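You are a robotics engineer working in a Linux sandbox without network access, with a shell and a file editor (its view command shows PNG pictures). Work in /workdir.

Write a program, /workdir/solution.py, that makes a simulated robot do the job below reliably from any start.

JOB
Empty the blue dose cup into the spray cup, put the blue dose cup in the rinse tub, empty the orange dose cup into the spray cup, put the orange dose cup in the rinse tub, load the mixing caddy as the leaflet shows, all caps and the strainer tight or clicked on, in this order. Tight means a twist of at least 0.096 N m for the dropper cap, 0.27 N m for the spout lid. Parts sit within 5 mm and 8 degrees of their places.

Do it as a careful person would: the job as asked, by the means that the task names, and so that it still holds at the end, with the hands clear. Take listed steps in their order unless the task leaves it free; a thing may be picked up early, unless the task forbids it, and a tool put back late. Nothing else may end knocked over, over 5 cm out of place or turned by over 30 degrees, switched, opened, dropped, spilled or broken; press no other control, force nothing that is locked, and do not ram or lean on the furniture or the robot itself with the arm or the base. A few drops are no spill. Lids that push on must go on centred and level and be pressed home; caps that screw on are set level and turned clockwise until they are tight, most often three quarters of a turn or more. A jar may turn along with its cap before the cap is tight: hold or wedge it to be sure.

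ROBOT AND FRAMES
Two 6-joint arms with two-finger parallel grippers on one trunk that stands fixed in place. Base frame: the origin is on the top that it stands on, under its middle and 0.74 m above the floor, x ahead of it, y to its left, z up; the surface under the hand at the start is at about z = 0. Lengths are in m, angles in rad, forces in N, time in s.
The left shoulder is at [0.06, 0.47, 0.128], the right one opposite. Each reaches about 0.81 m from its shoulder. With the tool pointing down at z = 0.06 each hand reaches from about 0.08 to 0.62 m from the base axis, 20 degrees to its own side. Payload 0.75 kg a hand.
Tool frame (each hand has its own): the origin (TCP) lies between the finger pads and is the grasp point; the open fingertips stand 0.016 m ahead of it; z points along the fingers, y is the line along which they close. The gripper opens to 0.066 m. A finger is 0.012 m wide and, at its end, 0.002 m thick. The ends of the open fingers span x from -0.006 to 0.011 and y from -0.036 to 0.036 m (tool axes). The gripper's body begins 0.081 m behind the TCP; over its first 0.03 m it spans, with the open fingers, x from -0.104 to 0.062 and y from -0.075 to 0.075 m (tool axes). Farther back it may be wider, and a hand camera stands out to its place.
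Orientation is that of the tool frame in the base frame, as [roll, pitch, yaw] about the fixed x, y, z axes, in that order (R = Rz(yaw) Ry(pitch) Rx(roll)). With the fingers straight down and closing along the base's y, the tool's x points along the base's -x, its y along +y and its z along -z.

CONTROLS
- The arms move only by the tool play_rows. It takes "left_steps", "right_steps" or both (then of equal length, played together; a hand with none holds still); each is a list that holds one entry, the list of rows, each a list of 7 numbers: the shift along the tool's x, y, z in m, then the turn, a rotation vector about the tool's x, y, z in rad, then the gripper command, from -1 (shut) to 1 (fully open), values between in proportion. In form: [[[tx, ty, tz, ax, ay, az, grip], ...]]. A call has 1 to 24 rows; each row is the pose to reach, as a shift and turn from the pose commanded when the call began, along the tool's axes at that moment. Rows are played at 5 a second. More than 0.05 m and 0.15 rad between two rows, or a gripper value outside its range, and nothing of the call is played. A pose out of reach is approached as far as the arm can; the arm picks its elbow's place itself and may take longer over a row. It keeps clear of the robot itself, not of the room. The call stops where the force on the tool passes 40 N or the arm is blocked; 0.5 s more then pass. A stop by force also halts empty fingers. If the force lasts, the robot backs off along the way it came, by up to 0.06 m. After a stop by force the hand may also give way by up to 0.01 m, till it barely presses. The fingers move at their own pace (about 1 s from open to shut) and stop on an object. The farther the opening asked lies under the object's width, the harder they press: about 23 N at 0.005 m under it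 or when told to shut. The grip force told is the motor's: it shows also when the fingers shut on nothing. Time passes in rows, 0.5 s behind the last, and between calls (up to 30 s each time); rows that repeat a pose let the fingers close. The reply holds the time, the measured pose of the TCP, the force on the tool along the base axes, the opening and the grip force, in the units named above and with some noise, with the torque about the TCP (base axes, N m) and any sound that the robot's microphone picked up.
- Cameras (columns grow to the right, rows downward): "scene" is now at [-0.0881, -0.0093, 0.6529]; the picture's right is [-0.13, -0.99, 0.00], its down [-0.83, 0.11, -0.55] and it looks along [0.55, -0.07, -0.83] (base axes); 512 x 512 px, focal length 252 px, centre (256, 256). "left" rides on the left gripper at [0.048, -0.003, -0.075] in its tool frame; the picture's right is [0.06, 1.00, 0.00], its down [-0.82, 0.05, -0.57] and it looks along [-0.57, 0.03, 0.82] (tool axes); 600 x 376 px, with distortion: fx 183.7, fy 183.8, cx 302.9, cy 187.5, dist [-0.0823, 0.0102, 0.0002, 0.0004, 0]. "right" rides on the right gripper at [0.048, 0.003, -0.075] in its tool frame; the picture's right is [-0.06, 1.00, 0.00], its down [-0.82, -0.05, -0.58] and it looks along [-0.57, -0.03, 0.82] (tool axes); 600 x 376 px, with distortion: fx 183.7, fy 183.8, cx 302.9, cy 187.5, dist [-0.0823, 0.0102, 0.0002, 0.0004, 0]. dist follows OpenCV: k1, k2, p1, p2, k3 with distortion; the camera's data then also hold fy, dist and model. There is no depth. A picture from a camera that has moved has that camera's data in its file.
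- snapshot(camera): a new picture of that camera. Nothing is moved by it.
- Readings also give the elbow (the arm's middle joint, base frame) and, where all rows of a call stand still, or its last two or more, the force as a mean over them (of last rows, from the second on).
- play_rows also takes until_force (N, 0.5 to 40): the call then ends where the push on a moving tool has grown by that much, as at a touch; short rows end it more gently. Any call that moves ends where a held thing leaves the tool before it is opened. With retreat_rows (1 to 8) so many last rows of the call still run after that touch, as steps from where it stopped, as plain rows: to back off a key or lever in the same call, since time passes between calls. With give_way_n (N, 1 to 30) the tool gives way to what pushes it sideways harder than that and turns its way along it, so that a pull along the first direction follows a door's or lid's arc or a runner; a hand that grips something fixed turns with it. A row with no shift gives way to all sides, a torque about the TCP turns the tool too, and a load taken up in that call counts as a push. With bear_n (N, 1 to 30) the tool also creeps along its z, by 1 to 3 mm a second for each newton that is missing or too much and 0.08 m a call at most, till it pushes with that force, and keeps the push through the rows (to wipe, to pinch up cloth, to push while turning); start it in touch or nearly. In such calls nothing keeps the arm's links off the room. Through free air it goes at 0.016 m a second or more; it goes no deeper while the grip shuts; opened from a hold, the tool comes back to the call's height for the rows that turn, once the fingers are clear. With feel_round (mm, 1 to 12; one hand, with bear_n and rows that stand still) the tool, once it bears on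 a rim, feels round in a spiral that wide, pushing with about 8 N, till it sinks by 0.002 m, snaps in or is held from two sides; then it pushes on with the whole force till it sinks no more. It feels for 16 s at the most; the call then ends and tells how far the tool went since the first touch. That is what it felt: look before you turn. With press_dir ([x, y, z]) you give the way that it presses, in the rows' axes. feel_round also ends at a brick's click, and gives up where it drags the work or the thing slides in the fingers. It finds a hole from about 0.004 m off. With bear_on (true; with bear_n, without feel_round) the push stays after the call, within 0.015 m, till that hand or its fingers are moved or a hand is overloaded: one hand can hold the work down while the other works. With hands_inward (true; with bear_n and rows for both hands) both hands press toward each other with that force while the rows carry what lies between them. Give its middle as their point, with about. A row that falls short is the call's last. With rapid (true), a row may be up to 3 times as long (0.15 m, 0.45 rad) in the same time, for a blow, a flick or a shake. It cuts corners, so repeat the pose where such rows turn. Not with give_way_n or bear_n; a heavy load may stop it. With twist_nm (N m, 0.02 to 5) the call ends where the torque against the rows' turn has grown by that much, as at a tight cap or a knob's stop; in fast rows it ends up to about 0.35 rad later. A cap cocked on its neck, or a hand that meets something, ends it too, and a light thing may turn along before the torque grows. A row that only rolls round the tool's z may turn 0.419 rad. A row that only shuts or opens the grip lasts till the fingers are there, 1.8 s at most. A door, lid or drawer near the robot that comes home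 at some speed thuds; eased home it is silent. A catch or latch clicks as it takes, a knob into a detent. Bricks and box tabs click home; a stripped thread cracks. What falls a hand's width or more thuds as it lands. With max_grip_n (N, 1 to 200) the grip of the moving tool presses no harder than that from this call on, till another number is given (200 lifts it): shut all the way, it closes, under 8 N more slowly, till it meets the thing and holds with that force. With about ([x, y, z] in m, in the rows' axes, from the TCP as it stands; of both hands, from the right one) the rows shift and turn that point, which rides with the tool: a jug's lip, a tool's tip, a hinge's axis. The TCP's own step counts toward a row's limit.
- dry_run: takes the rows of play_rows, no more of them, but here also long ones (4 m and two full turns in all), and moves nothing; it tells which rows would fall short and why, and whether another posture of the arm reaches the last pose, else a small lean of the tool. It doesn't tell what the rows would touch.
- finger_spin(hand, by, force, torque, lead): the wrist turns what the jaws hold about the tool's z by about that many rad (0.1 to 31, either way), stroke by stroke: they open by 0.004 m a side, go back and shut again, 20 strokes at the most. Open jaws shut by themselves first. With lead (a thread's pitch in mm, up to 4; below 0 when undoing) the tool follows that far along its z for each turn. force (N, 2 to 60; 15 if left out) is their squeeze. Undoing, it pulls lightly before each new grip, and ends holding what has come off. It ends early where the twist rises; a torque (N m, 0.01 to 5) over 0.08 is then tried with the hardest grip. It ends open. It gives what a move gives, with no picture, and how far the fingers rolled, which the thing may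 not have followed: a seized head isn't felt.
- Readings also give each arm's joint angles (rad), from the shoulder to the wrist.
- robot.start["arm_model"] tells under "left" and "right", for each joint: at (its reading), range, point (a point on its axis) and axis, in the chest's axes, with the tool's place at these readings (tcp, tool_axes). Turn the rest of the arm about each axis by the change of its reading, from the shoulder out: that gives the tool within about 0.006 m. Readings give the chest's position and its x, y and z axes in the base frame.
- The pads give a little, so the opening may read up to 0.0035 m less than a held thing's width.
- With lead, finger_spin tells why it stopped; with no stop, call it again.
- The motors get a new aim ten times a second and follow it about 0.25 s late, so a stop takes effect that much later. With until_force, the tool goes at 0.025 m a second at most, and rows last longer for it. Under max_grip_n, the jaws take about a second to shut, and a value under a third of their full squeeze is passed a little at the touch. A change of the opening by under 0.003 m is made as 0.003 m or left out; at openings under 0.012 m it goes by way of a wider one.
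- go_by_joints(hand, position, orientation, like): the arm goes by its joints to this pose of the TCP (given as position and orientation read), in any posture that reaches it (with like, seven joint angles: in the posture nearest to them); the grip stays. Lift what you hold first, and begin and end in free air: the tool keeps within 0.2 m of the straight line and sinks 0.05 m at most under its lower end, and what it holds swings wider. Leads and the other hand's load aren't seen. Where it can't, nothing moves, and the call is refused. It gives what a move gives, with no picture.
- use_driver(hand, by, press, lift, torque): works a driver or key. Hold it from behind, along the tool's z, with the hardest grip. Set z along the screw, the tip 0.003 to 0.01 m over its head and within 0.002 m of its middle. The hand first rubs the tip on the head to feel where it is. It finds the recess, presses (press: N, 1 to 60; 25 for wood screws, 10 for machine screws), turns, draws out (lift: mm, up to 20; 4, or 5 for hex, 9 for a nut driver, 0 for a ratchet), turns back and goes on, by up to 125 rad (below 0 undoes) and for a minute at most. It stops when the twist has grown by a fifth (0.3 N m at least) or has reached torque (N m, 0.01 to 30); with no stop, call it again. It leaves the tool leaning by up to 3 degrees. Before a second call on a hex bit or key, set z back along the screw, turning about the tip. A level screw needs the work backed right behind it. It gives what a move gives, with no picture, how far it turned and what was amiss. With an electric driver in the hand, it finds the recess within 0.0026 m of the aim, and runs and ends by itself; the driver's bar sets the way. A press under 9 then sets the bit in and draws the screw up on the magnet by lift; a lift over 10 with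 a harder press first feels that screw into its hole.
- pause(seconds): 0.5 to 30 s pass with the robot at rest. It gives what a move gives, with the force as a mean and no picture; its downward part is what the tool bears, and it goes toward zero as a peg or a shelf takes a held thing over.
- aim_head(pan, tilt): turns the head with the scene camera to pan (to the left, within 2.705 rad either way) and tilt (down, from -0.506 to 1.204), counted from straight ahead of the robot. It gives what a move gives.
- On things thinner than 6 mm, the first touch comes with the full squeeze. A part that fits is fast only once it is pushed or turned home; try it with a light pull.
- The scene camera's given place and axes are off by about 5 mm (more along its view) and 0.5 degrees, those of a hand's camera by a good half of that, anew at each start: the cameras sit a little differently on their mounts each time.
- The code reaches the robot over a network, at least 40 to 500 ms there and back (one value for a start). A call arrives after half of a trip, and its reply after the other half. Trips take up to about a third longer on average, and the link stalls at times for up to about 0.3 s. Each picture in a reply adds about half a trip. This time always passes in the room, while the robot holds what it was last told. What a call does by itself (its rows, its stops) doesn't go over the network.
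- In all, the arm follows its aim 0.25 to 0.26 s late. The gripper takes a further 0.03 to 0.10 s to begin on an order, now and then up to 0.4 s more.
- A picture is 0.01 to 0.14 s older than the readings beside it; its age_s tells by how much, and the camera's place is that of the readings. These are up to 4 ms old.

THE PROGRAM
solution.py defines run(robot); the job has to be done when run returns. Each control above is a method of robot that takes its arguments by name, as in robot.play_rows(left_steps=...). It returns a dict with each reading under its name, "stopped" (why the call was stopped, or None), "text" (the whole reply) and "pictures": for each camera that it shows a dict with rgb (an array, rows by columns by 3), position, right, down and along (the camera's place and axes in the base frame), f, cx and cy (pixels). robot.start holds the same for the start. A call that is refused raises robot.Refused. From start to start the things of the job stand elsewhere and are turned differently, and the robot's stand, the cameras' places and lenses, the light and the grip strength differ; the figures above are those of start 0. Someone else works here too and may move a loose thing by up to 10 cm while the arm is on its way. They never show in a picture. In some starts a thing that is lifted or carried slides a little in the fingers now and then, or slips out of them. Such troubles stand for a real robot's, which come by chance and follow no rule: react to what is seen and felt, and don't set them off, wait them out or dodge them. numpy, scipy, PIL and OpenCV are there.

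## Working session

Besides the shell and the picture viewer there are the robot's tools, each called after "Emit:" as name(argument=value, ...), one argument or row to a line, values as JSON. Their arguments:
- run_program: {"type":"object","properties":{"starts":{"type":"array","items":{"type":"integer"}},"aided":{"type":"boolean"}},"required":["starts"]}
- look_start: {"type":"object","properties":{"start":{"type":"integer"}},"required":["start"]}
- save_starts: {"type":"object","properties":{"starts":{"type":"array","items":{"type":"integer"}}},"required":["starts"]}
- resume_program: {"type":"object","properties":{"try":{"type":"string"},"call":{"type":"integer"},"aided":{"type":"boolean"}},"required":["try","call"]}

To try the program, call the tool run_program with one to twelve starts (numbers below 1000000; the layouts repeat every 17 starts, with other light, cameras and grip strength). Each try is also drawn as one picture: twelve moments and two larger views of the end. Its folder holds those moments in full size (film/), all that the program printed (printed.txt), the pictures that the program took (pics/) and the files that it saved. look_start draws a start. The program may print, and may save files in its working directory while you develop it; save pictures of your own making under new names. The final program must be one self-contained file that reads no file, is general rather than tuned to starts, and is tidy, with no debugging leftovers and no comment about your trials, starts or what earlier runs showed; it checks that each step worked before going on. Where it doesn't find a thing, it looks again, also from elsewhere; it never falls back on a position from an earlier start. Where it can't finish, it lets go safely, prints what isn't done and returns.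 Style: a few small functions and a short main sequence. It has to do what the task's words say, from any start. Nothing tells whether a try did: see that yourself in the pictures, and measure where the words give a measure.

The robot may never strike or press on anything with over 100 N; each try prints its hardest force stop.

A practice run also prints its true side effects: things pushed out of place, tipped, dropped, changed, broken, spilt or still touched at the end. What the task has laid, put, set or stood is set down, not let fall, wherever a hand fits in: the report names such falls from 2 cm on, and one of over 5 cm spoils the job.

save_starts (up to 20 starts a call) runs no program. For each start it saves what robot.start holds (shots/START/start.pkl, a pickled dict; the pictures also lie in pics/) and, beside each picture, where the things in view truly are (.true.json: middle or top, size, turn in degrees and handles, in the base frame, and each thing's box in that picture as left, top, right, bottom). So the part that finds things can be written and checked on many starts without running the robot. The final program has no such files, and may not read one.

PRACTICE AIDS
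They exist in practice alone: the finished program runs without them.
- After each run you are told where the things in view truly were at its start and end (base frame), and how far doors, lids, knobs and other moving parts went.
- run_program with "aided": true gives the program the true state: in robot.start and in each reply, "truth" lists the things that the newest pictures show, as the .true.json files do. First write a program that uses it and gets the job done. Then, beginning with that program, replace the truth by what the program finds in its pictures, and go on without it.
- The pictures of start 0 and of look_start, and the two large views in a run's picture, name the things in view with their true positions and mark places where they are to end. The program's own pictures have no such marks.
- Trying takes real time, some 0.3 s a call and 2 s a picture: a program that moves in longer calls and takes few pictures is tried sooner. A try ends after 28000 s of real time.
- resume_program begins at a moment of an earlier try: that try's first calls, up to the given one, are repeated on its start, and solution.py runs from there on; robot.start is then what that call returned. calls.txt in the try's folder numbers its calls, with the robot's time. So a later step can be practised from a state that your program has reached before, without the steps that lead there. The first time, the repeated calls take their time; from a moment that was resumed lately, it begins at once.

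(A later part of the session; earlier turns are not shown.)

```bash
cd /workdir/src; cat p5_motion.py p6_looking.py
```

```text
# ---------------------------------------------------------------- moving an arm

STIFFNESS = np.array([43, 265, 227, 10, 37, 10])
HOME = np.array([0, -0.45, 1.65, 0, 1.9, 0])


def subdivided(waypoints, pace):
    """The joint waypoints after the first, with more between them so that the tool steps no farther than the pace."""
    steps = []
    for start, end in zip(waypoints[:-1], waypoints[1:]):
        tools = link_poses(np.linspace(start, end, 9))[2]
        ways = gap(tools[:-1], tools[1:])
        count = 8 * max(norm(ways[:, :3]).max(), norm(ways[:, 3:]).max() / 3, np.abs(end - start).max() / 50) / pace
        steps.append(np.linspace(start, end, int(count) + 2)[1:])
    return np.concatenate(steps)


def straight(start, end, spacing=0.01):
    """Poses on the straight way from one pose to another, the first left out."""
    way = gap(start, end)
    count = int(max(norm(way[:3]), norm(way[3:]) / 8) / spacing) + 1
    return start @ nudge(np.linspace(0, 1, count + 1)[1:, None] * way)


class Arm(ArmModel):
    """Drives an arm so that it comes to rest where it should, in spite of its joints' friction."""

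    def __init__(self, robot, belief, name):
        super().__init__(belief, name)
        self.robot, self.opening, self.learned, self.snaps = robot, OPENING, np.zeros((2, 6)), 0
        self.read(robot.start)
        self.partner = self.command = self.stopped = self.grip = None

    def read(self, reply):
        rotation = Rotation.from_euler("xyz", reply[self.name + "_orientation"]).as_matrix()
        self.q = joints_for(inverse(self.told_shoulder) @ pose_of(reply[self.name + "_position"], rotation))
        self.width, self.reply = reply[self.name + "_width"], reply
        self.snaps += "snap" in reply["text"].partition("heard:")[2]

    def told_tool(self, q):
        return self.told_shoulder @ link_poses(q)[2]

    def take_command(self):
        """Makes the robot's commanded pose known again by commanding the pose that the arm has."""
        self.command = np.clip(self.q, JOINTS_LOW - 0.03, JOINTS_HIGH + 0.03)
        tool = self.told_tool(self.command)
        with suppress(self.robot.Refused):
            self.read(self.robot.go_by_joints(hand=self.name, position=tool[:3, 3].tolist(), like=self.reply[self.name + "_joint angles"],
                                              orientation=Rotation.from_matrix(tool[:3, :3]).as_euler("xyz").tolist()))

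    def send(self, commands, **options):
        """Plays joint commands as rows; false if the robot stopped on the way."""
        commands = subdivided([self.command, *commands], 0.044)
        for first in range(0, len(commands), 24):
            batch = commands[first:first + 24]
            rows = np.c_[gap(self.told_tool(self.command), self.told_tool(batch)), np.full(len(batch), 2 * self.opening / OPENING - 1)]
            self.read(self.robot.play_rows(**{self.name + "_steps": [rows.tolist()]}, **options))
            self.partner.read(self.reply)
            self.command = batch[-1]
            if self.reply["stopped"] or "out of reach" in self.reply["text"]:
                self.stopped = self.reply["stopped"] or "out of reach"
                self.take_command()
                return False
        return True

    def lead(self, q, way):
        """How far a command has to lie beyond each joint to move it down (-1), to hold it (0) or to move it up (1)."""
        shoulder = max(0.015 * np.sin(q[1] + q[2]) + 0.018 * np.sin(q[1] + UPPER_BEND), 0.004)
        sag = np.array([0, -shoulder, -0.008, 0, 0, 0]) + self.learned[0]
        friction = np.array([0.003, 0.9 * shoulder, 0.008, 0.002, 0.003, 0.003]) + self.learned[1]
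        return sag + way * friction

    def jacobian(self):
        """Shift and turn of the TCP, in the base's axes, for each joint."""
        tools = self.told_tool(self.q + 1e-6 * np.eye(7, 6))
        return np.kron(np.eye(2), tools[-1, :3, :3]) @ gap(tools[-1], tools[:-1]).T / 1e-6

    def follow(self, waypoints, pace=0.035, free=True, push=None, **options):
        """Goes through joint waypoints. In free air it learns the friction; in touch it can keep pushing with a force."""
        bias = 0 if push is None else self.jacobian()[:3].T @ push / STIFFNESS
        least = np.array([0.5, 0.7, 0.7, 1, 1, 2]) * (0.001 if push is None else 0.004)
        way, previous, commands = np.zeros(6), self.q, []
        for q in subdivided([self.q, *waypoints], pace):
            moves = np.abs(q - previous) > least
            way, previous = np.where(moves, np.sign(q - previous), way), np.where(moves, q, previous)
            commands.append(q + self.lead(q, way) + bias)
        arrived = self.send(commands + commands[-1:] * 2 + [q + self.lead(q, 0) + bias], **options)
        if arrived and free and push is None:
            self.learned = np.clip(self.learned + np.array([0.3 * way ** 2, 0.12 * way]) * (q - self.q), [[-0.04], [-0.003]], [[0.04], [0.004]])
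        return arrived

    def go(self, waypoints, pace, **options):
        if not self.follow(waypoints, pace, **options):
            raise Trouble(f"the {self.name} arm was stopped: {self.stopped}")

    def glide(self, tool, pace=0.02, **options):
        """Moves the tool on a straight line."""
        path = self.joints_to(straight(self.tool, tool, min(pace, 0.01)))
        if (limit_room(path) < -0.05).any():
            raise Trouble(f"the {self.name} arm cannot reach there")
        self.go(path, pace, **options)

    def settle(self, tool, tolerance, point=(0, 0, 0), pace=0.02):
        """Goes straight to a pose and corrects until a point of the tool is near enough to where it should be; height counts half."""
        for _ in range(6):
            self.glide(tool, pace)
            miss = carry(self.tool, np.array([point])) - carry(tool, np.array([point]))
            if norm(miss[0] * (1, 1, 0.5)) < tolerance and norm(gap(tool, self.tool)[3:]) < 15 * tolerance:
                break

    def set_fingers(self, opening, force=200):
        self.opening = np.clip(opening, 0, OPENING)
        self.send([self.command] * 4, max_grip_n=force)


def limit_room(q):
    """How far joints stay inside their limits."""
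    return np.minimum(q - JOINTS_LOW, JOINTS_HIGH - q).min(-1)


def room(world, arm, q, width=None, load=None, without=()):
    """For each set of joint readings, the gap between the arm, with a load (thing, pose in the tool), and all else."""
    bodies = arm.bodies(q, width)[:-1]
    points = [carry(pose, shape.skin) for shape, pose in bodies]
    padding = [np.full(len(shape.skin), 0 if i < len(FINGERS) else 5 * MM) for i, (shape, _) in enumerate(bodies)]
    without = [*without, world.load_of(arm)]
    if load:
        points.append(carry(arm.tool_at(q) @ load[1], load[0].shape.skin))
        padding.append(np.zeros(len(load[0].shape.skin)))
        without.append(load[0])
    points = np.concatenate(points, -2)
    gaps = np.minimum(clearance(points, world.bodies(without) + arm.partner.bodies()), points[..., 2] - world.unseen_height)
    return (np.minimum(gaps, TABLE_HIGH[0] - points[..., 0]) - np.concatenate(padding)).min(-1)


def effort(start, end):
    return norm((end - start) * (1, 1, 0.8, 0.4, 0.4, 0.2))


def levelled(arm, path, load_pose):
    """A joint path with the tool turned as little as is needed to keep its load upright."""
    tools = arm.tool_at(path)
    loads = tools @ load_pose
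    righting = Rotation.from_rotvec(unit(np.cross(loads[:, :3, 2], UP)) * tilt_of(loads)[:, None])
    return arm.joints_to(pose_of(tools[:, :3, 3], righting.as_matrix() @ tools[:, :3, :3]))


def detours(arm, goal):
    """Ways round, the short ones first: up from the start, in toward the arm's easy reach, and out and down to the goal."""
    random, ends, routes = np.random.default_rng(0), arm.tool_at(np.array([arm.q, goal])), []
    shoulder = arm.told_shoulder[:3, 3]
    easy = shoulder + 0.36 * unit((ends[:, :3, 3].mean(0) - shoulder) * (1, 1, 0)) + 0.08 * UP
    for _ in range(300):
        lifted = shift(z=random.uniform(0, 0.16, 2)) @ ends
        drawn_in = shift(*(random.random() * (random.normal(easy, 0.05) - lifted[:, :3, 3])).T) @ lifted
        stops = arm.joints_to(np.array([lifted[0], *drawn_in, lifted[1]]))
        routes.append([q for q in stops if random.random() < 0.65 and limit_room(q) > -0.05] or [HOME])
    yield from sorted(routes, key=lambda route: effort(np.array([arm.q, *route]), np.array([*route, goal])).sum())


def plan_path(world, arm, goal, load, wanted):
    """A joint path to a goal that keeps a cup upright and, but for its ends, keeps a wanted gap to everything."""
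    if limit_room(goal) < -0.05:
        return None
    margin = room(world, arm, np.array([arm.q, goal]), load=load) - 2 * MM
    if margin[1] < -8 * MM:
        return None
    for route in chain([[]], detours(arm, goal)):
        path = subdivided([arm.q, *route, goal], 0.02)
        if load and load[0].name in OPEN_CUPS:
            path = levelled(arm, path, load[1])
            if limit_room(path).min() < -0.05 or np.abs(np.diff([arm.q, *path], axis=0)).max() > 0.5:
                continue
        places = arm.tool_at(path)[:, :3, 3]
        from_ends = norm(places[:, None] - [arm.tool[:3, 3], places[-1]])
        needed = np.minimum((margin + 0.2 * np.maximum(from_ends - 0.01, 0)).min(-1), wanted)
        if all((room(world, arm, path[first::4], load=load) >= needed[first::4]).all() for first in range(min(4, len(path)))):
            return path if load and load[0].name in OPEN_CUPS else [*route, goal]
    return None


def travel(world, arm, *goals):
    """Moves an arm by its joints, round all that stands in the way, to the first of some goals that it can get to."""
    load = world.load_of(arm) and (world.load_of(arm), world.load_of(arm).local_pose)
    for wanted, goal in product((0.02, 0.007), goals):
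        path = plan_path(world, arm, goal, load, wanted)
        if path is not None:
            return arm.go(path, 0.022 if load or wanted < 0.02 else 0.035)
    raise Trouble(f"no clear way for the {arm.name} arm")


def viewpoints(world, arm, target, distance, earlier, side):
    """Joint readings from which the hand's camera sees a point, from a given side, and if possible unlike earlier ones."""
    tilt, heading, roll, farther = grid(np.array([5, 20, 35, 50, 62, 75]) * DEG, np.arange(0, 360, 30) * DEG,
                                        np.arange(0, 360, 45) * DEG, [1, 1.4, 2]).T
    q = arm.joints_to(shift(*target) @ turn(Z, heading) @ turn(Y, np.pi - tilt) @ turn(Z, roll) @ shift(-0.02, 0, -distance * farther))
    costs = effort(arm.q, q) + 8 * farther + np.where((limit_room(q) > 0.05) & (np.abs(q[:, 3::2]) < (1.7, 2.3)).all(-1), 0, np.inf)
    if side is not None:
        costs[unit(arm.camera_at(q)[:, :3, 3] - target) @ side < 0.65] = np.inf
    if len(earlier):
        costs -= 2 * norm(q[:, None] - np.array(earlier)).min(-1).clip(0, 1.5)
    bodies = [(shape, pose) for shape, pose in world.bodies() + arm.partner.bodies()
              if shape.distance(carry(inverse(pose), target[None])) > 0.012]
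    for candidate in q[np.argsort(costs)[:np.isfinite(costs).sum()]]:
        if not hidden(arm.camera_at(candidate)[:3, 3], target[None], bodies, 0.01)[0] and room(world, arm, candidate) > 0.02:
            yield candidate


# ---------------------------------------------------------------- looking

TOUR = ((0.33, 0.06, 0.28), (0.48, 0.25, 0.27), (0.33, 0.38, 0.25), (0.15, 0.2, 0.25),
        (0.2, 0.02, 0.25), (0.42, 0.05, 0.26), (0.33, 0.05, 0.3), (0.35, 0.25, 0.33))


class Cell:
    """The robot with what it believes."""

    def __init__(self, robot):
        belief = Belief()
        self.robot, self.arms = robot, [Arm(robot, belief, name) for name in SHOULDERS]
        self.world, self.view = World(belief, self.arms), None
        for arm, partner in (self.arms, self.arms[::-1]):
            arm.partner = partner
            arm.take_command()

    def picture(self, camera):
        self.view = self.world.view(camera, self.robot.snapshot(camera=camera.name)["pictures"][camera.name])
        if camera in self.arms:
            camera.q = self.view.setting
        return self.view

    def look(self, camera, *focus, vague=False):
        """Takes a picture and corrects the belief with it; gives for each thing the share of its outline that was found."""
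        world = self.world
        camera.forget_posture()
        view, before = self.picture(camera), world.belief.saved()
        shares = world.correct(view, world.known(), vague_slot=camera.slot if vague else None)
        shares.pop(world["leaflet"], None)
        strays = [thing for thing, share in shares.items() if share < (WELL_FOUND_SHARE if thing in focus else FOUND_SHARE)]
        if strays and not vague:
            world.belief.restore(before)
            world.correct(view, [thing for thing in world.known() if thing not in strays])
            shares.update({thing: world.follow_up(thing, view) for thing in strays if thing in focus or not thing.base})
        for thing, share in shares.items():
            thing.doubted = share < (0.6 if thing.doubted else MISSED_SHARE)
        return shares

    def aim(self, arm, target, distance, earlier=(), side=None):
        """Points a hand's camera at a place."""
        travel(self.world, arm, *islice(viewpoints(self.world, arm, np.asarray(target), distance, earlier, side), 0, 24, 3))

    def free_arms(self, near=0):
        """The arms that hold nothing, the one nearer to a place first."""
        return sorted((arm for arm in self.arms if not self.world.load_of(arm)), key=lambda arm: norm(arm.told_shoulder[:3, 3] - near))

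    def rest(self, *arms):
        """Takes some free arms, or all, out of the way, the higher hand first."""
        for arm in 2 * sorted(arms or self.free_arms(), key=lambda arm: -arm.tool[2, 3]):
            if effort(arm.q, HOME) > 0.1:
                with suppress(Trouble):
                    travel(self.world, arm, HOME)


def tour(cell, vague_looks=0):
    """Pictures of the whole table from the free hands."""
    views = []
    for arm in cell.free_arms():
        postures = []
        for x, y, distance in TOUR:
            with suppress(Trouble):
                cell.aim(arm, (x, y * np.sign(arm.told_shoulder[Y, 3]), 0), distance + cell.world.whims() / 30, postures)
                cell.look(arm, vague=len(postures) < vague_looks)
                postures.append(arm.q)
                views.append(cell.view)
        cell.rest(arm)
    return views


def look_round(cell, place, distance, count):
    """Pictures of a place from several sides, from the nearest free hand that can take them."""
    views = []
    for arm in cell.free_arms(place):
        with suppress(Trouble):
            while len(views) < count:
                if arm.partner in cell.free_arms():
                    cell.rest(arm.partner)
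                cell.aim(arm, place, distance, [view.setting for view in views if view.camera is arm])
                cell.look(arm)
                views.append(cell.view)
    return views


def find_furniture(cell):
    """Finds caddy, boards and tub in the scene picture: the cups' board is left of the caddy, the bottles' right of it."""
    world, view = cell.world, cell.picture(cell.world.head)
    for name in FLOOR_HEIGHTS:
        low, high = TABLE_LOW.copy(), TABLE_HIGH.copy()
        if name.endswith("board"):
            (low if name == "cup board" else high)[Y] = world["caddy"].middle[Y]
        for pose, _ in world.search(world[name], [view], low, high):
            world[name].put(pose, world.resting_spread(world[name], 8 * MM))
    world.correct(view, world.known())
    for flat in world.known():
        world.unsettle(flat)
    return view


def survey(cell):
    """Looks over the whole table with both hands, which also shows the errors of arms and cameras, and finds all things."""
    world = cell.world
    for arm in cell.arms:
        arm.follow([HOME])
    views = [find_furniture(cell), *tour(cell, vague_looks=3)]
    world.correct(views[0], world.known())
    for view in views:
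        view.refresh()
    world.locate([world[name] for name in FLOOR_HEIGHTS if not world[name].known], views)
    world.locate([world["leaflet"]], views, low=world["caddy"].middle[:2] + (0.08, -0.4))
    world.locate([world[name] for name in PARTS], views)
    world.unseen_height = 0
    for thing in sorted((world[name] for name in PARTS), key=lambda thing: (not thing.known, thing.middle[Y])):
        with suppress(Trouble):
            find(cell, thing)


def inspect(cell, thing):
    """Looks at a thing closely from two sides and decides anew how it rests; false if it is not there."""
    world = cell.world
    views = look_round(cell, thing.middle, 0.07 + 1.2 * thing.shape.reach, 2) or [cell.picture(world.head)]
    world.reconsider(thing, views, 0.025)
    thing.doubted = False
    return world.agreement(thing, views) >= (FOUND_SHARE if thing.base else 0.5)


def find_open_end(cell, cap):
    """Looks at one end of a loose cap, which is dark inside if it is the open one, and turns the belief over if need be."""
    turned_over = shift(z=cap.shape.height) @ turn(X, np.pi)
    for arm, top in product(cell.free_arms(cap.middle), (True, False)):
        end = turned_over if top else np.eye(4)
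        with suppress(Trouble):
            cell.aim(arm, (cap.pose @ end)[:3, 3], 0.08, side=-(cap.pose @ end)[:3, 2])
            cell.look(arm, cap)
            inside, rim = (cell.view.brightness(carry(cap.pose @ end, share * cap.shape.radius * circle(24))) for share in (0.4, 0.9))
            if (inside < 0.65 * rim) == top:
                cap.put(cap.pose @ turned_over, spread(MM, 0.5 * MM, DEG, DEG))
            return


def find(cell, thing):
    """Makes sure where a thing is: looks where it was last seen, then round that place, then over the whole table."""
    world = cell.world
    reaches = [0.14] * thing.known + [1, 1] * (not thing.base)
    while not (thing.known and inspect(cell, thing)):
        cell.rest()
        if not reaches:
            raise Trouble(f"the {thing.name} is nowhere to be seen")
        reach, world.unseen_height = reaches.pop(0), thing.shape.height + 0.02
        views = [cell.picture(world.head), *(tour(cell) if reach == 1 else look_round(cell, thing.middle, 0.24, 4))]
        world.unseen_height = 0
        world.reconsider(thing, views, reach)
    if thing.name in (*DROPPER_CAPS, "dust cap") and not thing.base:
        find_open_end(cell, thing)
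```

```bash
cd /workdir/src; cat p7_handling.py
```

```text
# ---------------------------------------------------------------- choosing grips and places

PAD_MIDDLE = 2.5 * MM
AZIMUTHS = turn(Z, np.arange(0, 360, 10) * DEG)


@dataclass(eq=False)
class Grip:
    """The tool's pose on a round thing, the width between the fingers there, and how wide they open and how hard they press."""
    pose: np.ndarray
    width: float
    opening: float
    force: float
    cost: float


def grips(name, height, depth, leans, force=200, cost=0.0, slack=14):
    """Grips across a thing at a height in mm, which lies at a depth ahead of the TCP; the first lean on its axis is the best."""
    shape = SHAPES[name]
    width = 2 * np.interp(height * MM, shape.z, shape.r)
    return [Grip(shift(z=height * MM) @ turn(Y, np.pi + lean * DEG) @ shift(-PAD_MIDDLE * min(abs(lean) / 30, 1), 0, -depth * MM),
                 width, min(width + slack * MM, OPENING), force, cost + abs(lean - leans[0]) / 40) for lean in leans]


def end_grips(name, depth):
    """Grips on both ends of a thing that lies."""
    length = SHAPES[name].height
    return [Grip(shift(z=length / 2) @ turn(X, side * np.pi / 2) @ shift(-PAD_MIDDLE, 0, -depth * MM), length, length + 0.012, 200, 2)
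            for side in (1, -1)]


def cap_grips(name, height):
    return (grips(name, height - 8, 8, (0, 12, -12)) + grips(name, height - 6.5, 10, (30, -30, 45, -45, 60, -60), cost=1)
            + grips(name, height / 2, 10, (135, -135), cost=1) + end_grips(name, 8))


def bottle_grips(name, waist):
    return (grips(name, SHAPES[name].height / MM - 8, 8, (0, 15, -15, 30, -30))
            + grips(name, waist, 2, (50, -50, 65, -65, 40, -40), cost=1.5))


GRIPS = {
    **{state + name: bottle_grips(state + name, waist) for name, waist in zip(BOTTLES, (92, 72, 58)) for state in ("", "capped ")},
    **{name: cap_grips(name, 19) for name in DROPPER_CAPS},
    **{name: grips(name, 29, 6, (40, 30, -40, -30, -55, 15, 0), force=7) for name in DOSE_CUPS},
    "spray cup": grips("spray cup", 68, 4, (0, 15, -15, 30, -30, 45, -45), force=14),
    "spout lid": grips("spout lid", 28, 11, (0, 12, -12, 25, -25)),
    "strainer": grips("strainer", 18.5, 12, (45, -45, 55, -55, 35, -35, 0, 80, -80, 100, -100, 135, -135), slack=11) + end_grips("strainer", 12),
    "dust cap": cap_grips("dust cap", 28),
}


@dataclass
class Seat:
    """Where a thing belongs: a pose on another thing, or on the table, and how far it goes in after the first touch."""
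    base: Thing
    offset: np.ndarray
    depth: float = 0.0

    @property
    def pose(self):
        return self.base.pose @ self.offset if self.base else self.offset

    def moved(self, step):
        return Seat(self.base, self.offset @ step, self.depth)

    def miss(self, thing):
        """Where a thing's foot is, seen from the seat."""
        return (inverse(self.pose) @ thing.pose)[:3, 3]

    def holds(self, thing):
        miss = self.miss(thing)
        return (norm(miss[:2]) < (4 if self.depth else 15) * MM and -9 * MM < miss[Z] < 3.5 * MM
                and tilt_of(inverse(self.pose) @ thing.pose) < 6 * DEG and not thing.holder)


@contextmanager
def imagined(thing, seat):
    """Has a thing on a seat for the time being."""
    kept = thing.anchor, thing.holder, thing.base
    thing.anchor, thing.holder, thing.base = seat.offset @ inverse(thing.local_pose) @ thing.anchor, None, seat.base
    yield
    thing.anchor, thing.holder, thing.base = kept


def posture_cost(q):
    """Low where the joints are far from their limits and the wrist is not wound up; endless beyond the limits."""
    spare = limit_room(q)
    return np.where(spare > 0, 0.25 * q[..., 3] ** 2 + 0.06 * q[..., 5] ** 2 + 2 * np.maximum(0.45 - spare, 0), np.inf)


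def tightness_cost(gaps):
    return np.where(gaps > 0.5 * MM, 0.4 / np.maximum(gaps / MM, 0.5) ** 0.5, np.inf)


def holding_costs(world, arm, thing, seat, hold, opening):
    """For each azimuth of a hold, how awkward it is to have a thing on a seat, to back off from it and to lift it."""
    tools = seat.pose @ AZIMUTHS @ hold
    q = arm.joints_to(np.array([tools, tools @ shift(z=-0.05), shift(z=0.02 + seat.depth) @ tools]))
    costs = posture_cost(q[0]) + np.where(limit_room(q[1:]).min(0) > -0.05, 0, np.inf)
    lever = norm(seat.pose[:2, 2] * (hold[2, 3] - thing.shape.height / 2))
    costs += np.where((tilt_of(tools) > 100 * DEG) & (lever < 0.04), 8 * tools[:, 2, 1] ** 2, np.inf)
    fine = np.isfinite(costs)
    if fine.any():
        costs[fine] += tightness_cost((room(world, arm, q[:, fine], opening, without=[thing]) - [[0], [4 * MM], [2 * MM]]).min(0))
    return costs + world.whims() + world.whims(len(costs)) / 2


def grip_costs(world, thing, seat):
    """How awkward it is to hold a thing on a seat, for each arm, grip and azimuth."""
    return np.array([[holding_costs(world, arm, thing, seat, grip.pose, grip.opening) + grip.cost / 2
                      for grip in GRIPS[thing.name]] for arm in world.arms])


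@dataclass
class Hold:
    """An arm with a grip at one azimuth of a thing, or at several in the order of a clockwise turn."""
    arm: Arm
    grip: Grip
    poses: np.ndarray


def taking_costs(world, thing):
    """How awkward it is, for each arm and grip, to take a thing from where it is; if it is held, only that grip is to be had."""
    if thing.holder:
        return np.array([[0 if arm is thing.holder and grip is arm.grip else np.inf for grip in GRIPS[thing.name]] for arm in world.arms])
    return grip_costs(world, thing, Seat(None, thing.pose)).min(-1)


def choose_hold(world, thing, later_costs):
    """The best hold on a thing where it is, given what each arm and grip will cost later on; None if there is none."""
    costs = grip_costs(world, thing, Seat(None, thing.pose)) + later_costs[..., None]
    if np.isfinite(costs.min()):
        arm, number, azimuth = np.unravel_index(costs.argmin(), costs.shape)
        grip = GRIPS[thing.name][number]
        return Hold(world.arms[arm], grip, AZIMUTHS[azimuth] @ grip.pose)
    return None


def free_seats(world, thing, near):
    """Resting poses on the bare table and the boards, with room around them, those near a place first."""
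    spots = grid(np.arange(0.13, 0.45, 0.02), np.arange(-0.34, 0.35, 0.02), [0])
    floors = world.floor_under(spots[:, None] + (thing.shape.radius + 0.012) * circle(12))
    spots = spots[(np.ptp(floors, axis=1) == 0) & (floors[:, 0] < 0.01)]
    gaps = clearance(spots[:, None] + UP * 0.025 + thing.shape.radius * circle(12), [
        body for body in world.bodies([thing]) if body[0].height > 0.01]).min(1)
    spots = spots[np.argsort(norm(spots[:, :2] - near) - 6 * gaps)[:np.sum(gaps > 0.015)]]
    for _ in range(6):
        if len(spots):
            yield Seat(None, world.resting(thing, spots[:1], False)[0])
            spots = spots[norm(spots - spots[0]) > 0.06]


def stopover_seats(world, thing):
    """Free seats near the middle; a thing that does not stand may also be laid down, with any heading."""
    seats = list(free_seats(world, thing, (0.27, np.clip(thing.middle[Y], -0.1, 0.1))))
    lying = [Seat(None, world.resting(thing, np.array([[*seat.pose[:2, 3], heading]]), True)[0])
             for seat in seats[:3] for heading in np.arange(0, 360, 90) * DEG]
    return seats * (thing.name != "strainer") + lying * bool(lies(thing.pose) or thing.name == "strainer")


def stopover(world, thing, final_costs):
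    """A seat to which a thing can be brought and from which it can be gripped so as to go on, with each grip's cost there."""
    seats, first_costs = stopover_seats(world, thing), taking_costs(world, thing)
    costs = [grip_costs(world, thing, seat).min(-1) for seat in seats]
    totals = [(first_costs + cost).min() + min((cost + final_costs).min(), 50) + tilt_of(seat.pose) for seat, cost in zip(seats, costs)]
    if not np.isfinite(min(totals, default=np.inf)):
        raise Trouble(f"neither hand can take the {thing.name} anywhere")
    return seats[np.argmin(totals)], costs[np.argmin(totals)]


def turned_seat(world, arm, thing, seat):
    """The seat, spun about its axis so that the arm gets the held thing there best."""
    hold = inverse(thing.local_pose)
    costs = holding_costs(world, arm, thing, seat, hold, arm.grip.opening)
    if not np.isfinite(costs.min()):
        raise Trouble(f"the {arm.name} arm cannot bring the {thing.name} to its place")
    return seat.moved(AZIMUTHS[np.argmin(costs + 0.15 * effort(arm.q, arm.joints_to(seat.pose @ AZIMUTHS @ hold)))])


# ---------------------------------------------------------------- picking and placing

def confirm(cell, arm, thing, *around):
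    """Looks from where the hand is and makes sure that a thing, and others if in view, are where they were believed to be."""
    before, shares = thing.middle, cell.look(arm, thing, *around)
    for seen in (thing, *around):
        if shares.get(seen, seen is not thing) < FOUND_SHARE or norm(thing.middle - before) > 0.015:
            seen.doubted = True
            raise Trouble(f"the {seen.name} is not where it was")


def approach(cell, thing, hold):
    """Brings the open fingers round a thing, looking on the way."""
    arm = hold.arm
    arm.opening = hold.grip.opening
    travel(cell.world, arm, arm.joints_to(thing.pose @ hold.poses @ shift(z=-0.05)))
    confirm(cell, arm, thing)
    arm.settle(thing.pose @ hold.poses @ shift(z=-0.024), 1.5 * MM)
    confirm(cell, arm, thing)
    arm.settle(thing.pose @ hold.poses, 0.8 * MM)


def squeeze(arm, thing, grip):
    arm.set_fingers(0, grip.force)
    if not -6 * MM < arm.width - grip.width < 3 * MM:
        raise Trouble(f"the fingers did not get the {thing.name}")


def pick(cell, thing, hold):
    """Grips a thing, which centres it between the fingers, and lifts it."""
    arm, grip = hold.arm, hold.grip
    approach(cell, thing, hold)
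    error = gap(arm.tool, thing.pose @ hold.poses) * (1, 0, 1, 0, 1, 0)
    squeeze(arm, thing, grip)
    thing.put(arm.tool @ nudge(error) @ inverse(hold.poses), np.array([1.5 * MM, 0.5 * MM, 1.5 * MM, 1.5 * DEG, 3 * DEG, 1.5 * DEG]), arm)
    arm.grip = grip
    arm.glide(shift(z=0.02) @ arm.tool)
    confirm(cell, arm, thing)


def tool_for(thing, seat, height):
    """The tool's pose at which the held thing is at a height over its seat."""
    return shift(z=height) @ seat.pose @ inverse(thing.local_pose)


def lower(thing, seat):
    """Lowers a held thing step by step; false if it meets something before it is on its seat."""
    arm = thing.holder
    arm.settle(tool_for(thing, seat, seat.depth + 2.5 * MM), 0.6 * MM if seat.depth else 1.5 * MM, thing.local_pose[:3, 3])
    for height in [*np.arange(seat.depth - 5 * MM, MM, -9 * MM), -2 * MM]:
        arm.glide(tool_for(thing, seat, height), 0.004, free=False)
        if (thing.pose[2, 3] - seat.pose[2, 3]) > max(height, 0) + 3 * MM:
            return False
    return True


def set_down(cell, thing, seat):
    """Carries a held thing over a seat, lines it up, with the other hand's camera if it has to fit, and lowers it."""
    world, arm, helper, postures = cell.world, thing.holder, thing.holder.partner, []
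    seat, around = turned_seat(world, arm, thing, seat), [seat.base] if seat.base else []
    travel(world, arm, arm.joints_to(tool_for(thing, seat, seat.depth + 0.02)))
    for attempt in range(7):
        confirm(cell, arm, thing, *around)
        if seat.depth:
            arm.settle(tool_for(thing, seat, seat.depth + 6 * MM), MM, thing.local_pose[:3, 3])
            if attempt < 2:
                with suppress(Trouble):
                    cell.aim(helper, seat.pose[:3, 3] + UP * seat.depth, 0.07 + thing.shape.reach, postures)
                    postures.append(helper.q)
            cell.look(helper if postures else arm)
        arrived = lower(thing, seat.moved(shift(*(attempt > 1) * MM * circle(5)[attempt % 5])))
        for base in around:
            base.jostle()
        if arrived:
            return
        arm.glide(tool_for(thing, seat, seat.depth + 6 * MM))
    raise Trouble(f"the {thing.name} does not go onto its place")


def back_off(arm, opening):
    """Takes the strain out of the arm, opens the fingers and draws them away."""
    arm.follow([arm.q], free=False)
    arm.set_fingers(opening)
    arm.glide(arm.tool @ shift(z=-0.04), 0.01)


def let_go(cell, thing, base=None):
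    arm = thing.holder
    thing.put(thing.pose, spread(1.2 * MM, 2 * MM, 2 * DEG, 2 * DEG), base=base)
    back_off(arm, arm.grip.opening)
    confirm(cell, arm, thing)
    cell.rest()


def take_for(cell, thing, later_costs):
    """Gets a thing into a hand, with a grip that suits what is to come; sets it down and grips anew if need be."""
    world = cell.world
    for _ in range(4):
        costs = later_costs()
        if not thing.holder:
            pick(cell, thing, choose_hold(world, thing, costs) or choose_hold(world, thing, stopover(world, thing, costs)[1]))
        if np.isfinite(taking_costs(world, thing) + costs).any():
            return
        set_down(cell, thing, stopover(world, thing, costs)[0])
        let_go(cell, thing)
    raise Trouble(f"no grip on the {thing.name} suits")


def put(cell, thing, seat):
    """Brings a thing to a seat, unless it is there already."""
    if not seat.holds(thing):
        take_for(cell, thing, lambda: grip_costs(cell.world, thing, seat).min(-1))
        set_down(cell, thing, seat)
        let_go(cell, thing, seat.base)
    if not seat.holds(thing):
        raise Trouble(f"the {thing.name} does not sit right")


def make_room(cell, thing, cost):
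    """Moves a thing to a free seat if what is to be done with it costs much, and much less there."""
    world, cost_here = cell.world, cost()
    if cost_here < 6:
        return
    best, taking = (cost_here - 2, None), taking_costs(world, thing)
    for seat in free_seats(world, thing, (0.25, 0)):
        with imagined(thing, seat):
            total = cost() + (taking + grip_costs(world, thing, seat).min(-1)).min() / 4
        if total < best[0]:
            best = total, seat
    if best[1]:
        put(cell, thing, best[1])


# ---------------------------------------------------------------- pouring

POUR_TILTS = np.arange(0, 126, 12.5) * DEG


def pouring_tools(dose, cup, hold, heading, side):
    """The tool's poses as a dose cup tips, toward a heading and over a side of its rim, into the cup's mouth."""
    mouth = carry(cup.pose, UP[None] * cup.shape.height)[0]
    heights = 14 * MM + 36 * MM * np.maximum(np.cos(POUR_TILTS), 0) ** 2
    lips = (shift(*mouth) @ turn(Z, heading))[..., None, :, :] @ shift(-6 * MM, 0, heights) @ turn(Y, POUR_TILTS)
    return lips @ (shift(-dose.shape.radius, 0, -dose.shape.height) @ turn(Z, side) @ hold)[..., None, :, :]


def plan_pour(world, arm, dose, cup, hold, width):
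    """The cost, heading and side of the best pour with a hold; the liquid runs out between the fingers."""
    closing = np.arctan2(hold[1, 1], hold[0, 1])
    heading, side = grid(np.arange(0, 360, 15) * DEG, np.array([60, 90, 120, -60, -90, -120]) * DEG - closing).T
    q = arm.joints_to(pouring_tools(dose, cup, hold, heading, side))
    costs = posture_cost(q).max(-1) + np.where(np.abs(np.diff(q, axis=1)).max((1, 2)) < 0.6, 0, np.inf) + np.cos(side + closing) ** 2
    for best in np.argsort(costs)[:min(np.isfinite(costs).sum(), 20)]:
        if room(world, arm, q[best], width, (dose, inverse(hold))).min() > 4 * MM:
            return costs[best], heading[best], side[best]
    return np.inf, None, None


def pouring_costs(world, dose, cup):
    return np.array([[plan_pour(world, arm, dose, cup, grip.pose, grip.width)[0] for grip in GRIPS[dose.name]] for arm in world.arms])


def pour(cell, dose, cup):
    """Tips a held dose cup over the cup, looking while it is still too upright to run, and lets it drain."""
    world, arm = cell.world, dose.holder
    cost, *way = plan_pour(world, arm, dose, cup, inverse(dose.local_pose), arm.width)
    if not np.isfinite(cost):
        raise Trouble(f"the {dose.name} cannot be tipped over the {cup.name}")

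    def path():
        return arm.joints_to(pouring_tools(dose, cup, inverse(dose.local_pose), *way))

    travel(world, arm, arm.joints_to(shift(z=0.012) @ arm.tool_at(path()[0])))
    confirm(cell, arm, dose, cup)
    arm.go(path()[:4], 0.015)
    confirm(cell, arm, dose, cup)
    arm.settle(arm.tool_at(path()[3]), 2 * MM)
    arm.go(path()[4:], 0.008)
    cell.robot.pause(seconds=5)
    world.belief.loosen(cup.slot[6:], (4 * MM) ** 2)
    confirm(cell, arm, dose)
    tilt = tilt_of(dose.pose)
    arm.go(path()[::-1], 0.02)
    if tilt < 105 * DEG:
        raise Trouble(f"the {dose.name} did not tip far enough")


def empty(cell, dose, cup, next_seat):
    """Empties a dose cup into the cup, if possible with a grip that also gets it to its next seat."""
    world = cell.world

    def costs():
        return pouring_costs(world, dose, cup) + np.minimum(grip_costs(world, dose, next_seat).min(-1), 10)

    if not dose.holder:
        make_room(cell, cup, lambda: costs().min())
    take_for(cell, dose, costs)
    pour(cell, dose, cup)
```

```bash
cd /workdir/src; cat p8_closing.py p9_job.py p2b_things.py
```

```text
# ---------------------------------------------------------------- screwing and clicking

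@dataclass
class Thread:
    """How far a cap overlaps its jar when set on and when tight, and the twist to reach."""
    loose: float
    tight: float
    torque: float


THREADS = {**{name: Thread(10.5 * MM, 14.5 * MM, 0.17) for name in DROPPER_CAPS},
           "spout lid": Thread(6 * MM, 10.5 * MM, 0.31)}
STROKE_AZIMUTHS, FEED_PER_AZIMUTH = 11, 0.12 * MM


def side_grips(name, heights):
    return [grip for height in heights for grip in grips(name, height, 8, (60, 50, 70, 80, -60, -70, -80, -90))]


def twist_grips(name, height, depth):
    return (grips(name, height, depth, (0, 10, -10, 20, -20, 30, -30), slack=10)
            + grips(name, height + 1, 10, (45, -45, 55, -55), cost=1, slack=10))


SIDE_GRIPS = {"reducer": side_grips("reducer", (55, 80, 105)), "gloss": side_grips("gloss", (45, 62, 80)),
              "paint": side_grips("paint", (38, 48, 60)), "spray cup": side_grips("spray cup", (38, 47, 56))}
TWIST_GRIPS = {**{name: twist_grips(name, 12, 8) for name in DROPPER_CAPS},
               "spout lid": twist_grips("spout lid", 7, 9)}


def longest_run(fine):
    """The longest row of fine azimuths, clockwise."""
    runs = np.split(np.arange(2 * len(fine)), np.nonzero(~np.tile(fine, 2))[0])
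    return max((run[fine[run % len(fine)]] for run in runs), key=len)[::-1] % len(fine)


def twist_choices(world, arm, jar, cap):
    """For each grip on a cap: joint readings at all azimuths, which of them are possible, and the arm's surface there."""
    for grip in TWIST_GRIPS[cap.name]:
        q, backed_off = arm.joints_to(cap.pose @ AZIMUTHS @ grip.pose @ shift(z=[[0], [-0.05]]))
        fine = (limit_room(q) > 0) & (backed_off[:, 2] > JOINTS_LOW[2] - 0.03)
        if fine.sum() > 2:
            fine[fine] = room(world, arm, q[fine], grip.opening, without=[jar, cap]) > 1.5 * MM
            yield grip, fine, np.concatenate([carry(pose, shape.skin) for shape, pose in arm.bodies(q, grip.opening)[:-1]], -2)


def side_holds(world, arm, jar, cap):
    """The least awkward ways to hold a jar by its side, a few for each grip."""
    for grip in SIDE_GRIPS[jar.name]:
        tools = jar.pose @ AZIMUTHS @ grip.pose
        q = arm.joints_to(np.array([tools, tools @ shift(z=-0.04)]))
        fine = np.nonzero((limit_room(q) > 0).all(0))[0]
        if len(fine):
            fine = fine[room(world, arm, q[:, fine], grip.opening, without=[jar, cap]).min(0) > 1.5 * MM]
        for azimuth in fine[np.argsort(posture_cost(q[0, fine]))][:5:2]:
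            yield Hold(arm, grip, AZIMUTHS[azimuth] @ grip.pose), q[0, azimuth]


def plan_twist(world, jar, cap):
    """One arm's hold on a jar and the other's on its cap that leave room for long strokes."""
    best = (-np.inf, None, None)
    for twister, holder in (world.arms, world.arms[::-1]):
        choices = list(twist_choices(world, twister, jar, cap))
        for hold, q in side_holds(world, holder, jar, cap):
            bodies = holder.bodies(q, hold.grip.width)[:-1]
            for grip, fine, skin in choices:
                costs = grip.cost + posture_cost(q) / 2 + world.whims()
                if 2 * np.log(np.clip(len(longest_run(fine)), 1, STROKE_AZIMUTHS)) - costs <= best[0]:
                    continue
                gaps = np.zeros(len(fine))
                gaps[fine] = clearance(skin[fine], bodies).min(-1)
                for margin, bonus in ((25 * MM, 0), (15 * MM, -0.7), (7 * MM, -2)):
                    run = longest_run(gaps > margin)[:STROKE_AZIMUTHS]
                    score = 2 * np.log(len(run)) - costs + bonus if len(run) > 2 else -np.inf
                    if score > best[0]:
                        best = score, hold, Hold(twister, grip, AZIMUTHS[run] @ grip.pose)
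    return best


def entry_pose(world, cap, twist):
    """The azimuth of a twisting hold at which the hand has most room to come and go."""
    q = twist.arm.joints_to(cap.pose @ twist.poses[:, None] @ shift(z=[-0.02, -0.05]))
    gaps = np.where(limit_room(q) > -0.05, room(world, twist.arm, q, twist.grip.opening, without=[cap]), -1).min(-1)
    return int(np.argmax(gaps - 0.2 * MM * np.abs(np.linspace(-1, 1, len(gaps)))))


def swing(cap, twist, goal):
    """Turns the open hand round the cap to one of its azimuths."""
    q = twist.arm.joints_to(cap.pose @ twist.poses)
    now = effort(twist.arm.q, q).argmin()
    twist.arm.go(q[np.linspace(now, goal, abs(goal - now) + 1).round().astype(int)], 0.03)


def stroke(cap, twist, count):
    """Grips the cap and turns it, in a single call, through a number of azimuths or until its torque is reached; true if it is."""
    arm = twist.arm
    swing(cap, twist, 0)
    arm.settle(cap.pose @ twist.poses[0], 1.5 * MM)
    squeeze(arm, cap, twist.grip)
    tools = cap.pose @ shift(z=-FEED_PER_AZIMUTH * np.arange(count)) @ twist.poses[1:count + 1]
    path = subdivided([arm.q, *arm.joints_to(tools)], 0.032)[:21]
    resisted = not arm.follow(path, free=False, twist_nm=THREADS[cap.name].torque)
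    if resisted and "torque" not in arm.stopped:
        raise Trouble(f"the {arm.name} arm was stopped: {arm.stopped}")
    arm.follow([arm.q], free=False)
    arm.set_fingers(twist.grip.opening)
    return resisted


def screw_on(cell, jar, cap):
    """Holds a jar with one hand and turns the cap on it with the other, until it resists in two strokes running."""
    world = cell.world
    _, hold, twist = plan_twist(world, jar, cap)
    if not hold:
        raise Trouble(f"there is no room for both hands at the {jar.name}")
    approach(cell, jar, hold)
    squeeze(hold.arm, jar, hold.grip)
    entry = entry_pose(world, cap, twist)
    cap.jostle()
    approach(cell, cap, Hold(twist.arm, twist.grip, twist.poses[entry]))
    resisted = turned = 0
    while resisted < 2 and turned < 1200 * DEG:
        count = min(len(twist.poses) - 1, 3 if resisted else 99)
        resisted, turned = (resisted + 1) * stroke(cap, twist, count), turned + count * 10 * DEG
        cap.jostle()
        confirm(cell, twist.arm, cap)
    swing(cap, twist, entry)
    for hand in twist, hold:
        back_off(hand.arm, hand.grip.opening)
        cell.look(hand.arm, jar, cap)
        cell.rest(hand.arm)
    overlap = jar.shape.height - Seat(jar, np.eye(4)).miss(cap)[Z]
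    if resisted < 2 or (turned < 270 * DEG and overlap < THREADS[cap.name].tight - 2.5 * MM):
        raise Trouble(f"the {cap.name} does not get tight")


def close(cell, jar, cap):
    """Sets a cap on its jar, where both hands can get at it, and screws it tight; a bottle is then one thing with its cap."""
    world, overlap = cell.world, THREADS[cap.name].loose
    seat = Seat(jar, shift(z=jar.shape.height - overlap), overlap)

    def cost():
        with imagined(cap, seat):
            return 5.5 - plan_twist(world, jar, cap)[0]

    if not (cap.holder or seat.holds(cap)):
        make_room(cell, jar, cost)
    put(cell, cap, seat)
    screw_on(cell, jar, cap)
    if jar.name in BOTTLES:
        jar.name = "capped " + jar.name
        del world.things[cap.name]


def press(cell, part, snapped):
    """Pushes on a part's top with the shut fingertips, harder and harder until it has snapped home."""
    world = cell.world
    holds = [shift(z=part.shape.height) @ turn(Y, np.pi + lean * DEG) @ shift(-3.5 * MM, 0, -0.016) for lean in (0, 12, -12, 24, -24)]
    costs = np.array([[holding_costs(world, arm, part, Seat(None, part.pose), hold, 0) + number / 2
                       for number, hold in enumerate(holds)] for arm in world.arms])
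    if not np.isfinite(costs.min()):
        raise Trouble(f"neither hand can press on the {part.name}")
    side, number, azimuth = np.unravel_index(costs.argmin(), costs.shape)
    arm, hold = world.arms[side], AZIMUTHS[azimuth] @ holds[number]
    arm.opening = 0
    travel(world, arm, arm.joints_to(shift(z=0.03) @ part.pose @ hold))
    confirm(cell, arm, part)
    arm.settle(shift(z=3 * MM) @ part.pose @ hold, MM)
    for force in 8, 14, 19, 24, 28:
        home = snapped()
        arm.go([arm.joints_to(shift(z=-2 * MM) @ part.pose @ hold)], 0.004, push=-force * UP)
        if home:
            break
    arm.glide(shift(z=0.03) @ part.pose @ hold, 0.01)
    part.jostle()
    arm.opening = OPENING
    cell.rest()


def click_on(cell, part, seat):
    """Sets a part in its place and presses it home."""
    before = cell.arms[0].snaps

    def snapped():
        return cell.arms[0].snaps > before

    put(cell, part, seat)
    press(cell, part, snapped)
    if not (snapped() or inspect(cell, part) and seat.miss(part)[Z] < -2 * MM):
        raise Trouble(f"the {part.name} does not click on")


# ---------------------------------------------------------------- the job

TRIES = 6


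def height_over_floor(world, thing):
    skin = carry(thing.pose, thing.shape.skin)
    return (skin[:, Z] - world.floor_under(skin)).min()


def park(cell, thing):
    """Puts a held thing down by touch, on a free seat if it can get there."""
    world, arm = cell.world, thing.holder
    with suppress(Trouble):
        seat = turned_seat(world, arm, thing, stopover(world, thing, 0)[0])
        travel(world, arm, arm.joints_to(tool_for(thing, seat, 0.025)))
    height = height_over_floor(world, thing) + 5 * MM
    with suppress(Trouble):
        lower(thing, Seat(None, shift(z=-height) @ thing.pose, height))
    with suppress(Trouble):
        let_go(cell, thing)
    thing.doubted = True


def recover(cell, keep_load):
    """Frees the hands from what they touch and takes them out of the way, with a load that they still have or after parking it."""
    world = cell.world
    for arm in sorted(cell.arms, key=lambda arm: -arm.tool[2, 3]):
        load = world.load_of(arm)
        if load and arm.width < 0.6 * arm.grip.width:
            load.put(shift(z=-height_over_floor(world, load)) @ load.pose, spread(4 * MM, 2 * MM, 3 * DEG, 0))
            load.doubted, load = True, None
        with suppress(Trouble):
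            if load and keep_load:
                load.loosen(SLIDE_SPREAD)
                raised = arm.joints_to(shift(z=0.04) @ arm.tool)
                travel(world, arm, *(raised * (share, 1, 1, 1, 1, 1) for share in (0.4, 0.7, 1)))
                cell.look(arm, load)
            elif not load and room(world, arm, arm.q) < 0.01:
                back_off(arm, max(arm.width + 0.014, arm.opening))
    cell.rest()
    for arm in cell.arms:
        if world.load_of(arm) and not keep_load:
            park(cell, world.load_of(arm))


def review(cell, needed):
    """Looks for the things that a step needs if they are in doubt, and for all others that pictures did not bear out."""
    for thing in list(cell.world.things.values()):
        if thing in needed and not thing.known or thing.doubted and not thing.holder:
            try:
                find(cell, thing)
            except Trouble:
                if thing in needed:
                    raise
    cell.rest()


def attempt(cell, action, *arguments):
    """Does a step; after a mishap it frees the hands, looks where the things are, and tries again."""
    things = [item.base if isinstance(item, Seat) else item for item in arguments]
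    for failures in range(TRIES):
        cell.world.whim = max(failures - 1, 0)
        try:
            if failures:
                recover(cell, keep_load=failures % 3)
            review(cell, things)
            return action(cell, *arguments)
        except (Trouble, cell.robot.Refused) as trouble:
            reason = trouble
            for thing in things:
                thing.doubted = True
    raise Trouble(reason)


def steps_of_job(world):
    """The steps in their order, each as its words, an action and the action's arguments."""
    cup, lid = world["spray cup"], world["spout lid"]
    holes = {name: Seat(world["caddy"], shift(x, y, floor), FLOOR_HEIGHTS["caddy"] - floor) for name, (x, y, _, floor) in HOLES.items()}
    for name, x in zip(DOSE_CUPS, (0.035, -0.035)):
        in_tub = Seat(world["rinse tub"], shift(x, 0, FLOOR_HEIGHTS["rinse tub"]))
        yield f"empty the {name}", empty, world[name], cup, in_tub
        yield f"put the {name} in the rinse tub", put, world[name], in_tub
    for name in BOTTLES:
        yield f"stand the {name} in the caddy", put, world[name], holes[name]
    for name, cap_name in zip(BOTTLES, DROPPER_CAPS):
        yield f"screw the {cap_name} on the {name}", close, world[name], world[cap_name]
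        yield f"have the capped {name} in the caddy", put, world[name], holes[name]
    yield "stand the spray cup in the caddy", put, cup, holes["spray cup"]
    yield "screw the spout lid on", close, cup, lid
    yield "click the strainer in", click_on, world["strainer"], Seat(lid, shift(z=0.0255), 0.0085)
    yield "click the dust cap on", click_on, world["dust cap"], Seat(lid, shift(z=0.025), 0.018)


def run(robot):
    cell = Cell(robot)
    steps = list(steps_of_job(cell.world))
    try:
        survey(cell)
        while steps:
            attempt(cell, *steps[0][1:])
            steps.pop(0)
    except (Trouble, robot.Refused) as trouble:
        with suppress(robot.Refused):
            recover(cell, keep_load=False)
        print(f"Giving up, as {trouble}. Not done: " + "; ".join(step[0] for step in steps))
    cell.rest()


def dose_cup(colour):
    return Lathe((0, 0, 0, colour), (14, 0, 0.5, colour), (17.6, 44, 0, colour), (0, 44, 0, colour))


def bottle(radius, shoulder, neck_foot, neck_radius, collar_top, height, colour, collar, *labels):
    return Lathe((0, 0, 0, colour), (radius, 0, 2.5, colour), *((radius, z, 0, band) for z, band in labels),
                 (radius, shoulder, 3, colour), (neck_radius, neck_foot, 0, collar), (neck_radius, collar_top, 0, colour),
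                 (neck_radius, height, 0.3, colour), (0, height, 0, colour))


def cap(radius, height, colour):
    return Lathe((0, 0, 0, colour), (radius, 0, 0.3, colour), (radius, height, 1, colour), (0, height, 0, colour))


def capped(jar, lid, overlap):
    foot = jar.height - overlap
    rings = [ring for ring in zip(jar.r, jar.z, jar.colours) if ring[1] < foot] + [(jar.r[-2], foot, lid.colours[0])]
    rings += list(zip(lid.r, foot + lid.z, lid.colours))[1:]
    return Lathe(*((r / MM, z / MM, 0, colour) for r, z, colour in rings))


HOLES = {"reducer": (0.038, 0.080, 0.0265, 0.008), "gloss": (0.038, -0.005, 0.022, 0.008),
         "paint": (0.038, -0.080, 0.019, 0.008), "spray cup": (-0.038, 0.0, 0.027, 0.008)}
FLATS = {
    "caddy": Block(*levels(160, 250, 0, 32), SLATE, BLACK, tuple(HOLES.values())),
    "cup board": Block(*levels(250, 180, 0, 8), WOOD, WOOD),
    "bottle board": Block(*levels(250, 160, 0, 8), WOOD, WOOD),
    "rinse tub": Tub(160, 90, 22, 4, PURPLE),
    "leaflet": Block((0, 0, 190, -210, 210), (266, 130, 134, -210, 210), WHITE, WHITE),
}
PARTS = {
    "reducer": bottle(25.6, 122.3, 128.5, 11.6, 137.7, 148, WHITE, ORANGE, (40, GREY), (100, WHITE)),
    "gloss": bottle(21.1, 92.4, 98.5, 10.6, 107.8, 118, SKY, BLUE, (31.5, GREY), (70, SKY)),
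    "paint": bottle(18.1, 70.5, 77.5, 9.6, 86.5, 97, WHITE, BLACK),
    "spray cup": ClearCup(26, 82, 44),
    "blue dose cup": dose_cup(BLUE),
    "orange dose cup": dose_cup(ORANGE),
    "spout lid": Lathe((0, 0, 0, GREY), (29.9, 0, 0.5, GREY), (29.9, 13.8, 1, GREY), (20, 13.8, 0, GREY), (16, 20, 0, GREY),
                       (10, 20, 0, GREY), (10, 34, 0.3, GREY), (6.5, 34, 0, BLACK), (0, 34, 0, BLACK)),
    "orange cap": cap(14.65, 19, ORANGE),
    "blue cap": cap(13.65, 19, BLUE),
    "black cap": cap(12.65, 19, BLACK),
    "dust cap": cap(13.7, 28.3, RED),
    "strainer": Lathe((0, 0, 0, YELLOW), (6.1, 0, 0.5, YELLOW), (6.1, 13.3, 0, YELLOW), (8.5, 13.3, 0, YELLOW),
                      (8.5, 22.3, 0.3, YELLOW), (0, 22.3, 0, YELLOW)),
}
BOTTLES, DROPPER_CAPS = ("reducer", "gloss", "paint"), ("orange cap", "blue cap", "black cap")
SHAPES = {**FLATS, **PARTS, **{"capped " + jar: capped(PARTS[jar], PARTS[lid], 14.5 * MM) for jar, lid in zip(BOTTLES, DROPPER_CAPS)}}
DOSE_CUPS = ("blue dose cup", "orange dose cup")
OPEN_CUPS = (*DOSE_CUPS, "spray cup")
FINGERS = [(sign, Block((z0, x0, x1, *sorted((sign * y0, sign * y1))), (z1, x2, x3, *sorted((sign * y2, sign * y3))), spacing=spacing))
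           for sign in (1, -1) for z0, x0, x1, y0, y1, z1, x2, x3, y2, y3, spacing in
           ((-45, -23, 25, 6, 27, 16, -3, 10.5, 0, 3, (30, 30, 7)), (-78, -24, 24, 6, 28, -45, -23, 25, 6, 27, 25))]
HAND_BLOCKS = [Block((z0, x0, x1, -half, half), (z1, x2, x3, -half, half)) for z0, x0, x1, z1, x2, x3, half in
               ((-97, -28, 28, -77, -28, 28, 75), (-133, -80, -25, -113, -111, -25, 22), (-113, -111, -70, -94, -104, -96, 22),
                (-93, 28, 63, -72, 28, 63, 12), (-130, -37, 20, -97, -37, 20, 20), (-215, -32, 36, -130, -36, 38, 36))]
FOREARM_BLOCK = Block((-30, -28, 28, -36, 36), (325, -28, 28, -36, 36), spacing=35)
UPPER_ARM_BLOCK = Block((0, -25, 25, -45, 45), (320, -25, 80, -45, 45), spacing=30)
PEDESTAL = Lathe((0, 0, 0, BLACK), (110, 0, 0, BLACK), (110, 16, 0, BLACK), (72, 16, 0, BLACK), (72, 160, 0, BLACK), (0, 160, 0, BLACK))
POLE_FOOT, POLE = cap(52, 30, SLATE), Block((0, -34, 34, -30, 30), (560, -125, -80, -24, 24))
FIXTURES = [(PEDESTAL, shift(*place[:2])) for place in SHOULDERS.values()] + [(POLE_FOOT, shift()), (POLE, shift())]
TABLE_LOW, TABLE_HIGH = np.array([-0.04, -0.70]), np.array([0.72, 0.54])
FLOOR_HEIGHTS = {"caddy": 0.032, "cup board": 0.008, "bottle board": 0.008, "rinse tub": 0.004}
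STANDING_OR_LYING = ((False, [0]), (True, np.arange(0, 360, 15) * DEG))
WAYS_TO_REST = {**{name: ((False, np.arange(-24, 25, 4) * DEG),) for name in FLATS},
                "rinse tub": ((False, np.arange(-90, 90, 6) * DEG),), "spout lid": STANDING_OR_LYING[:1]}
```

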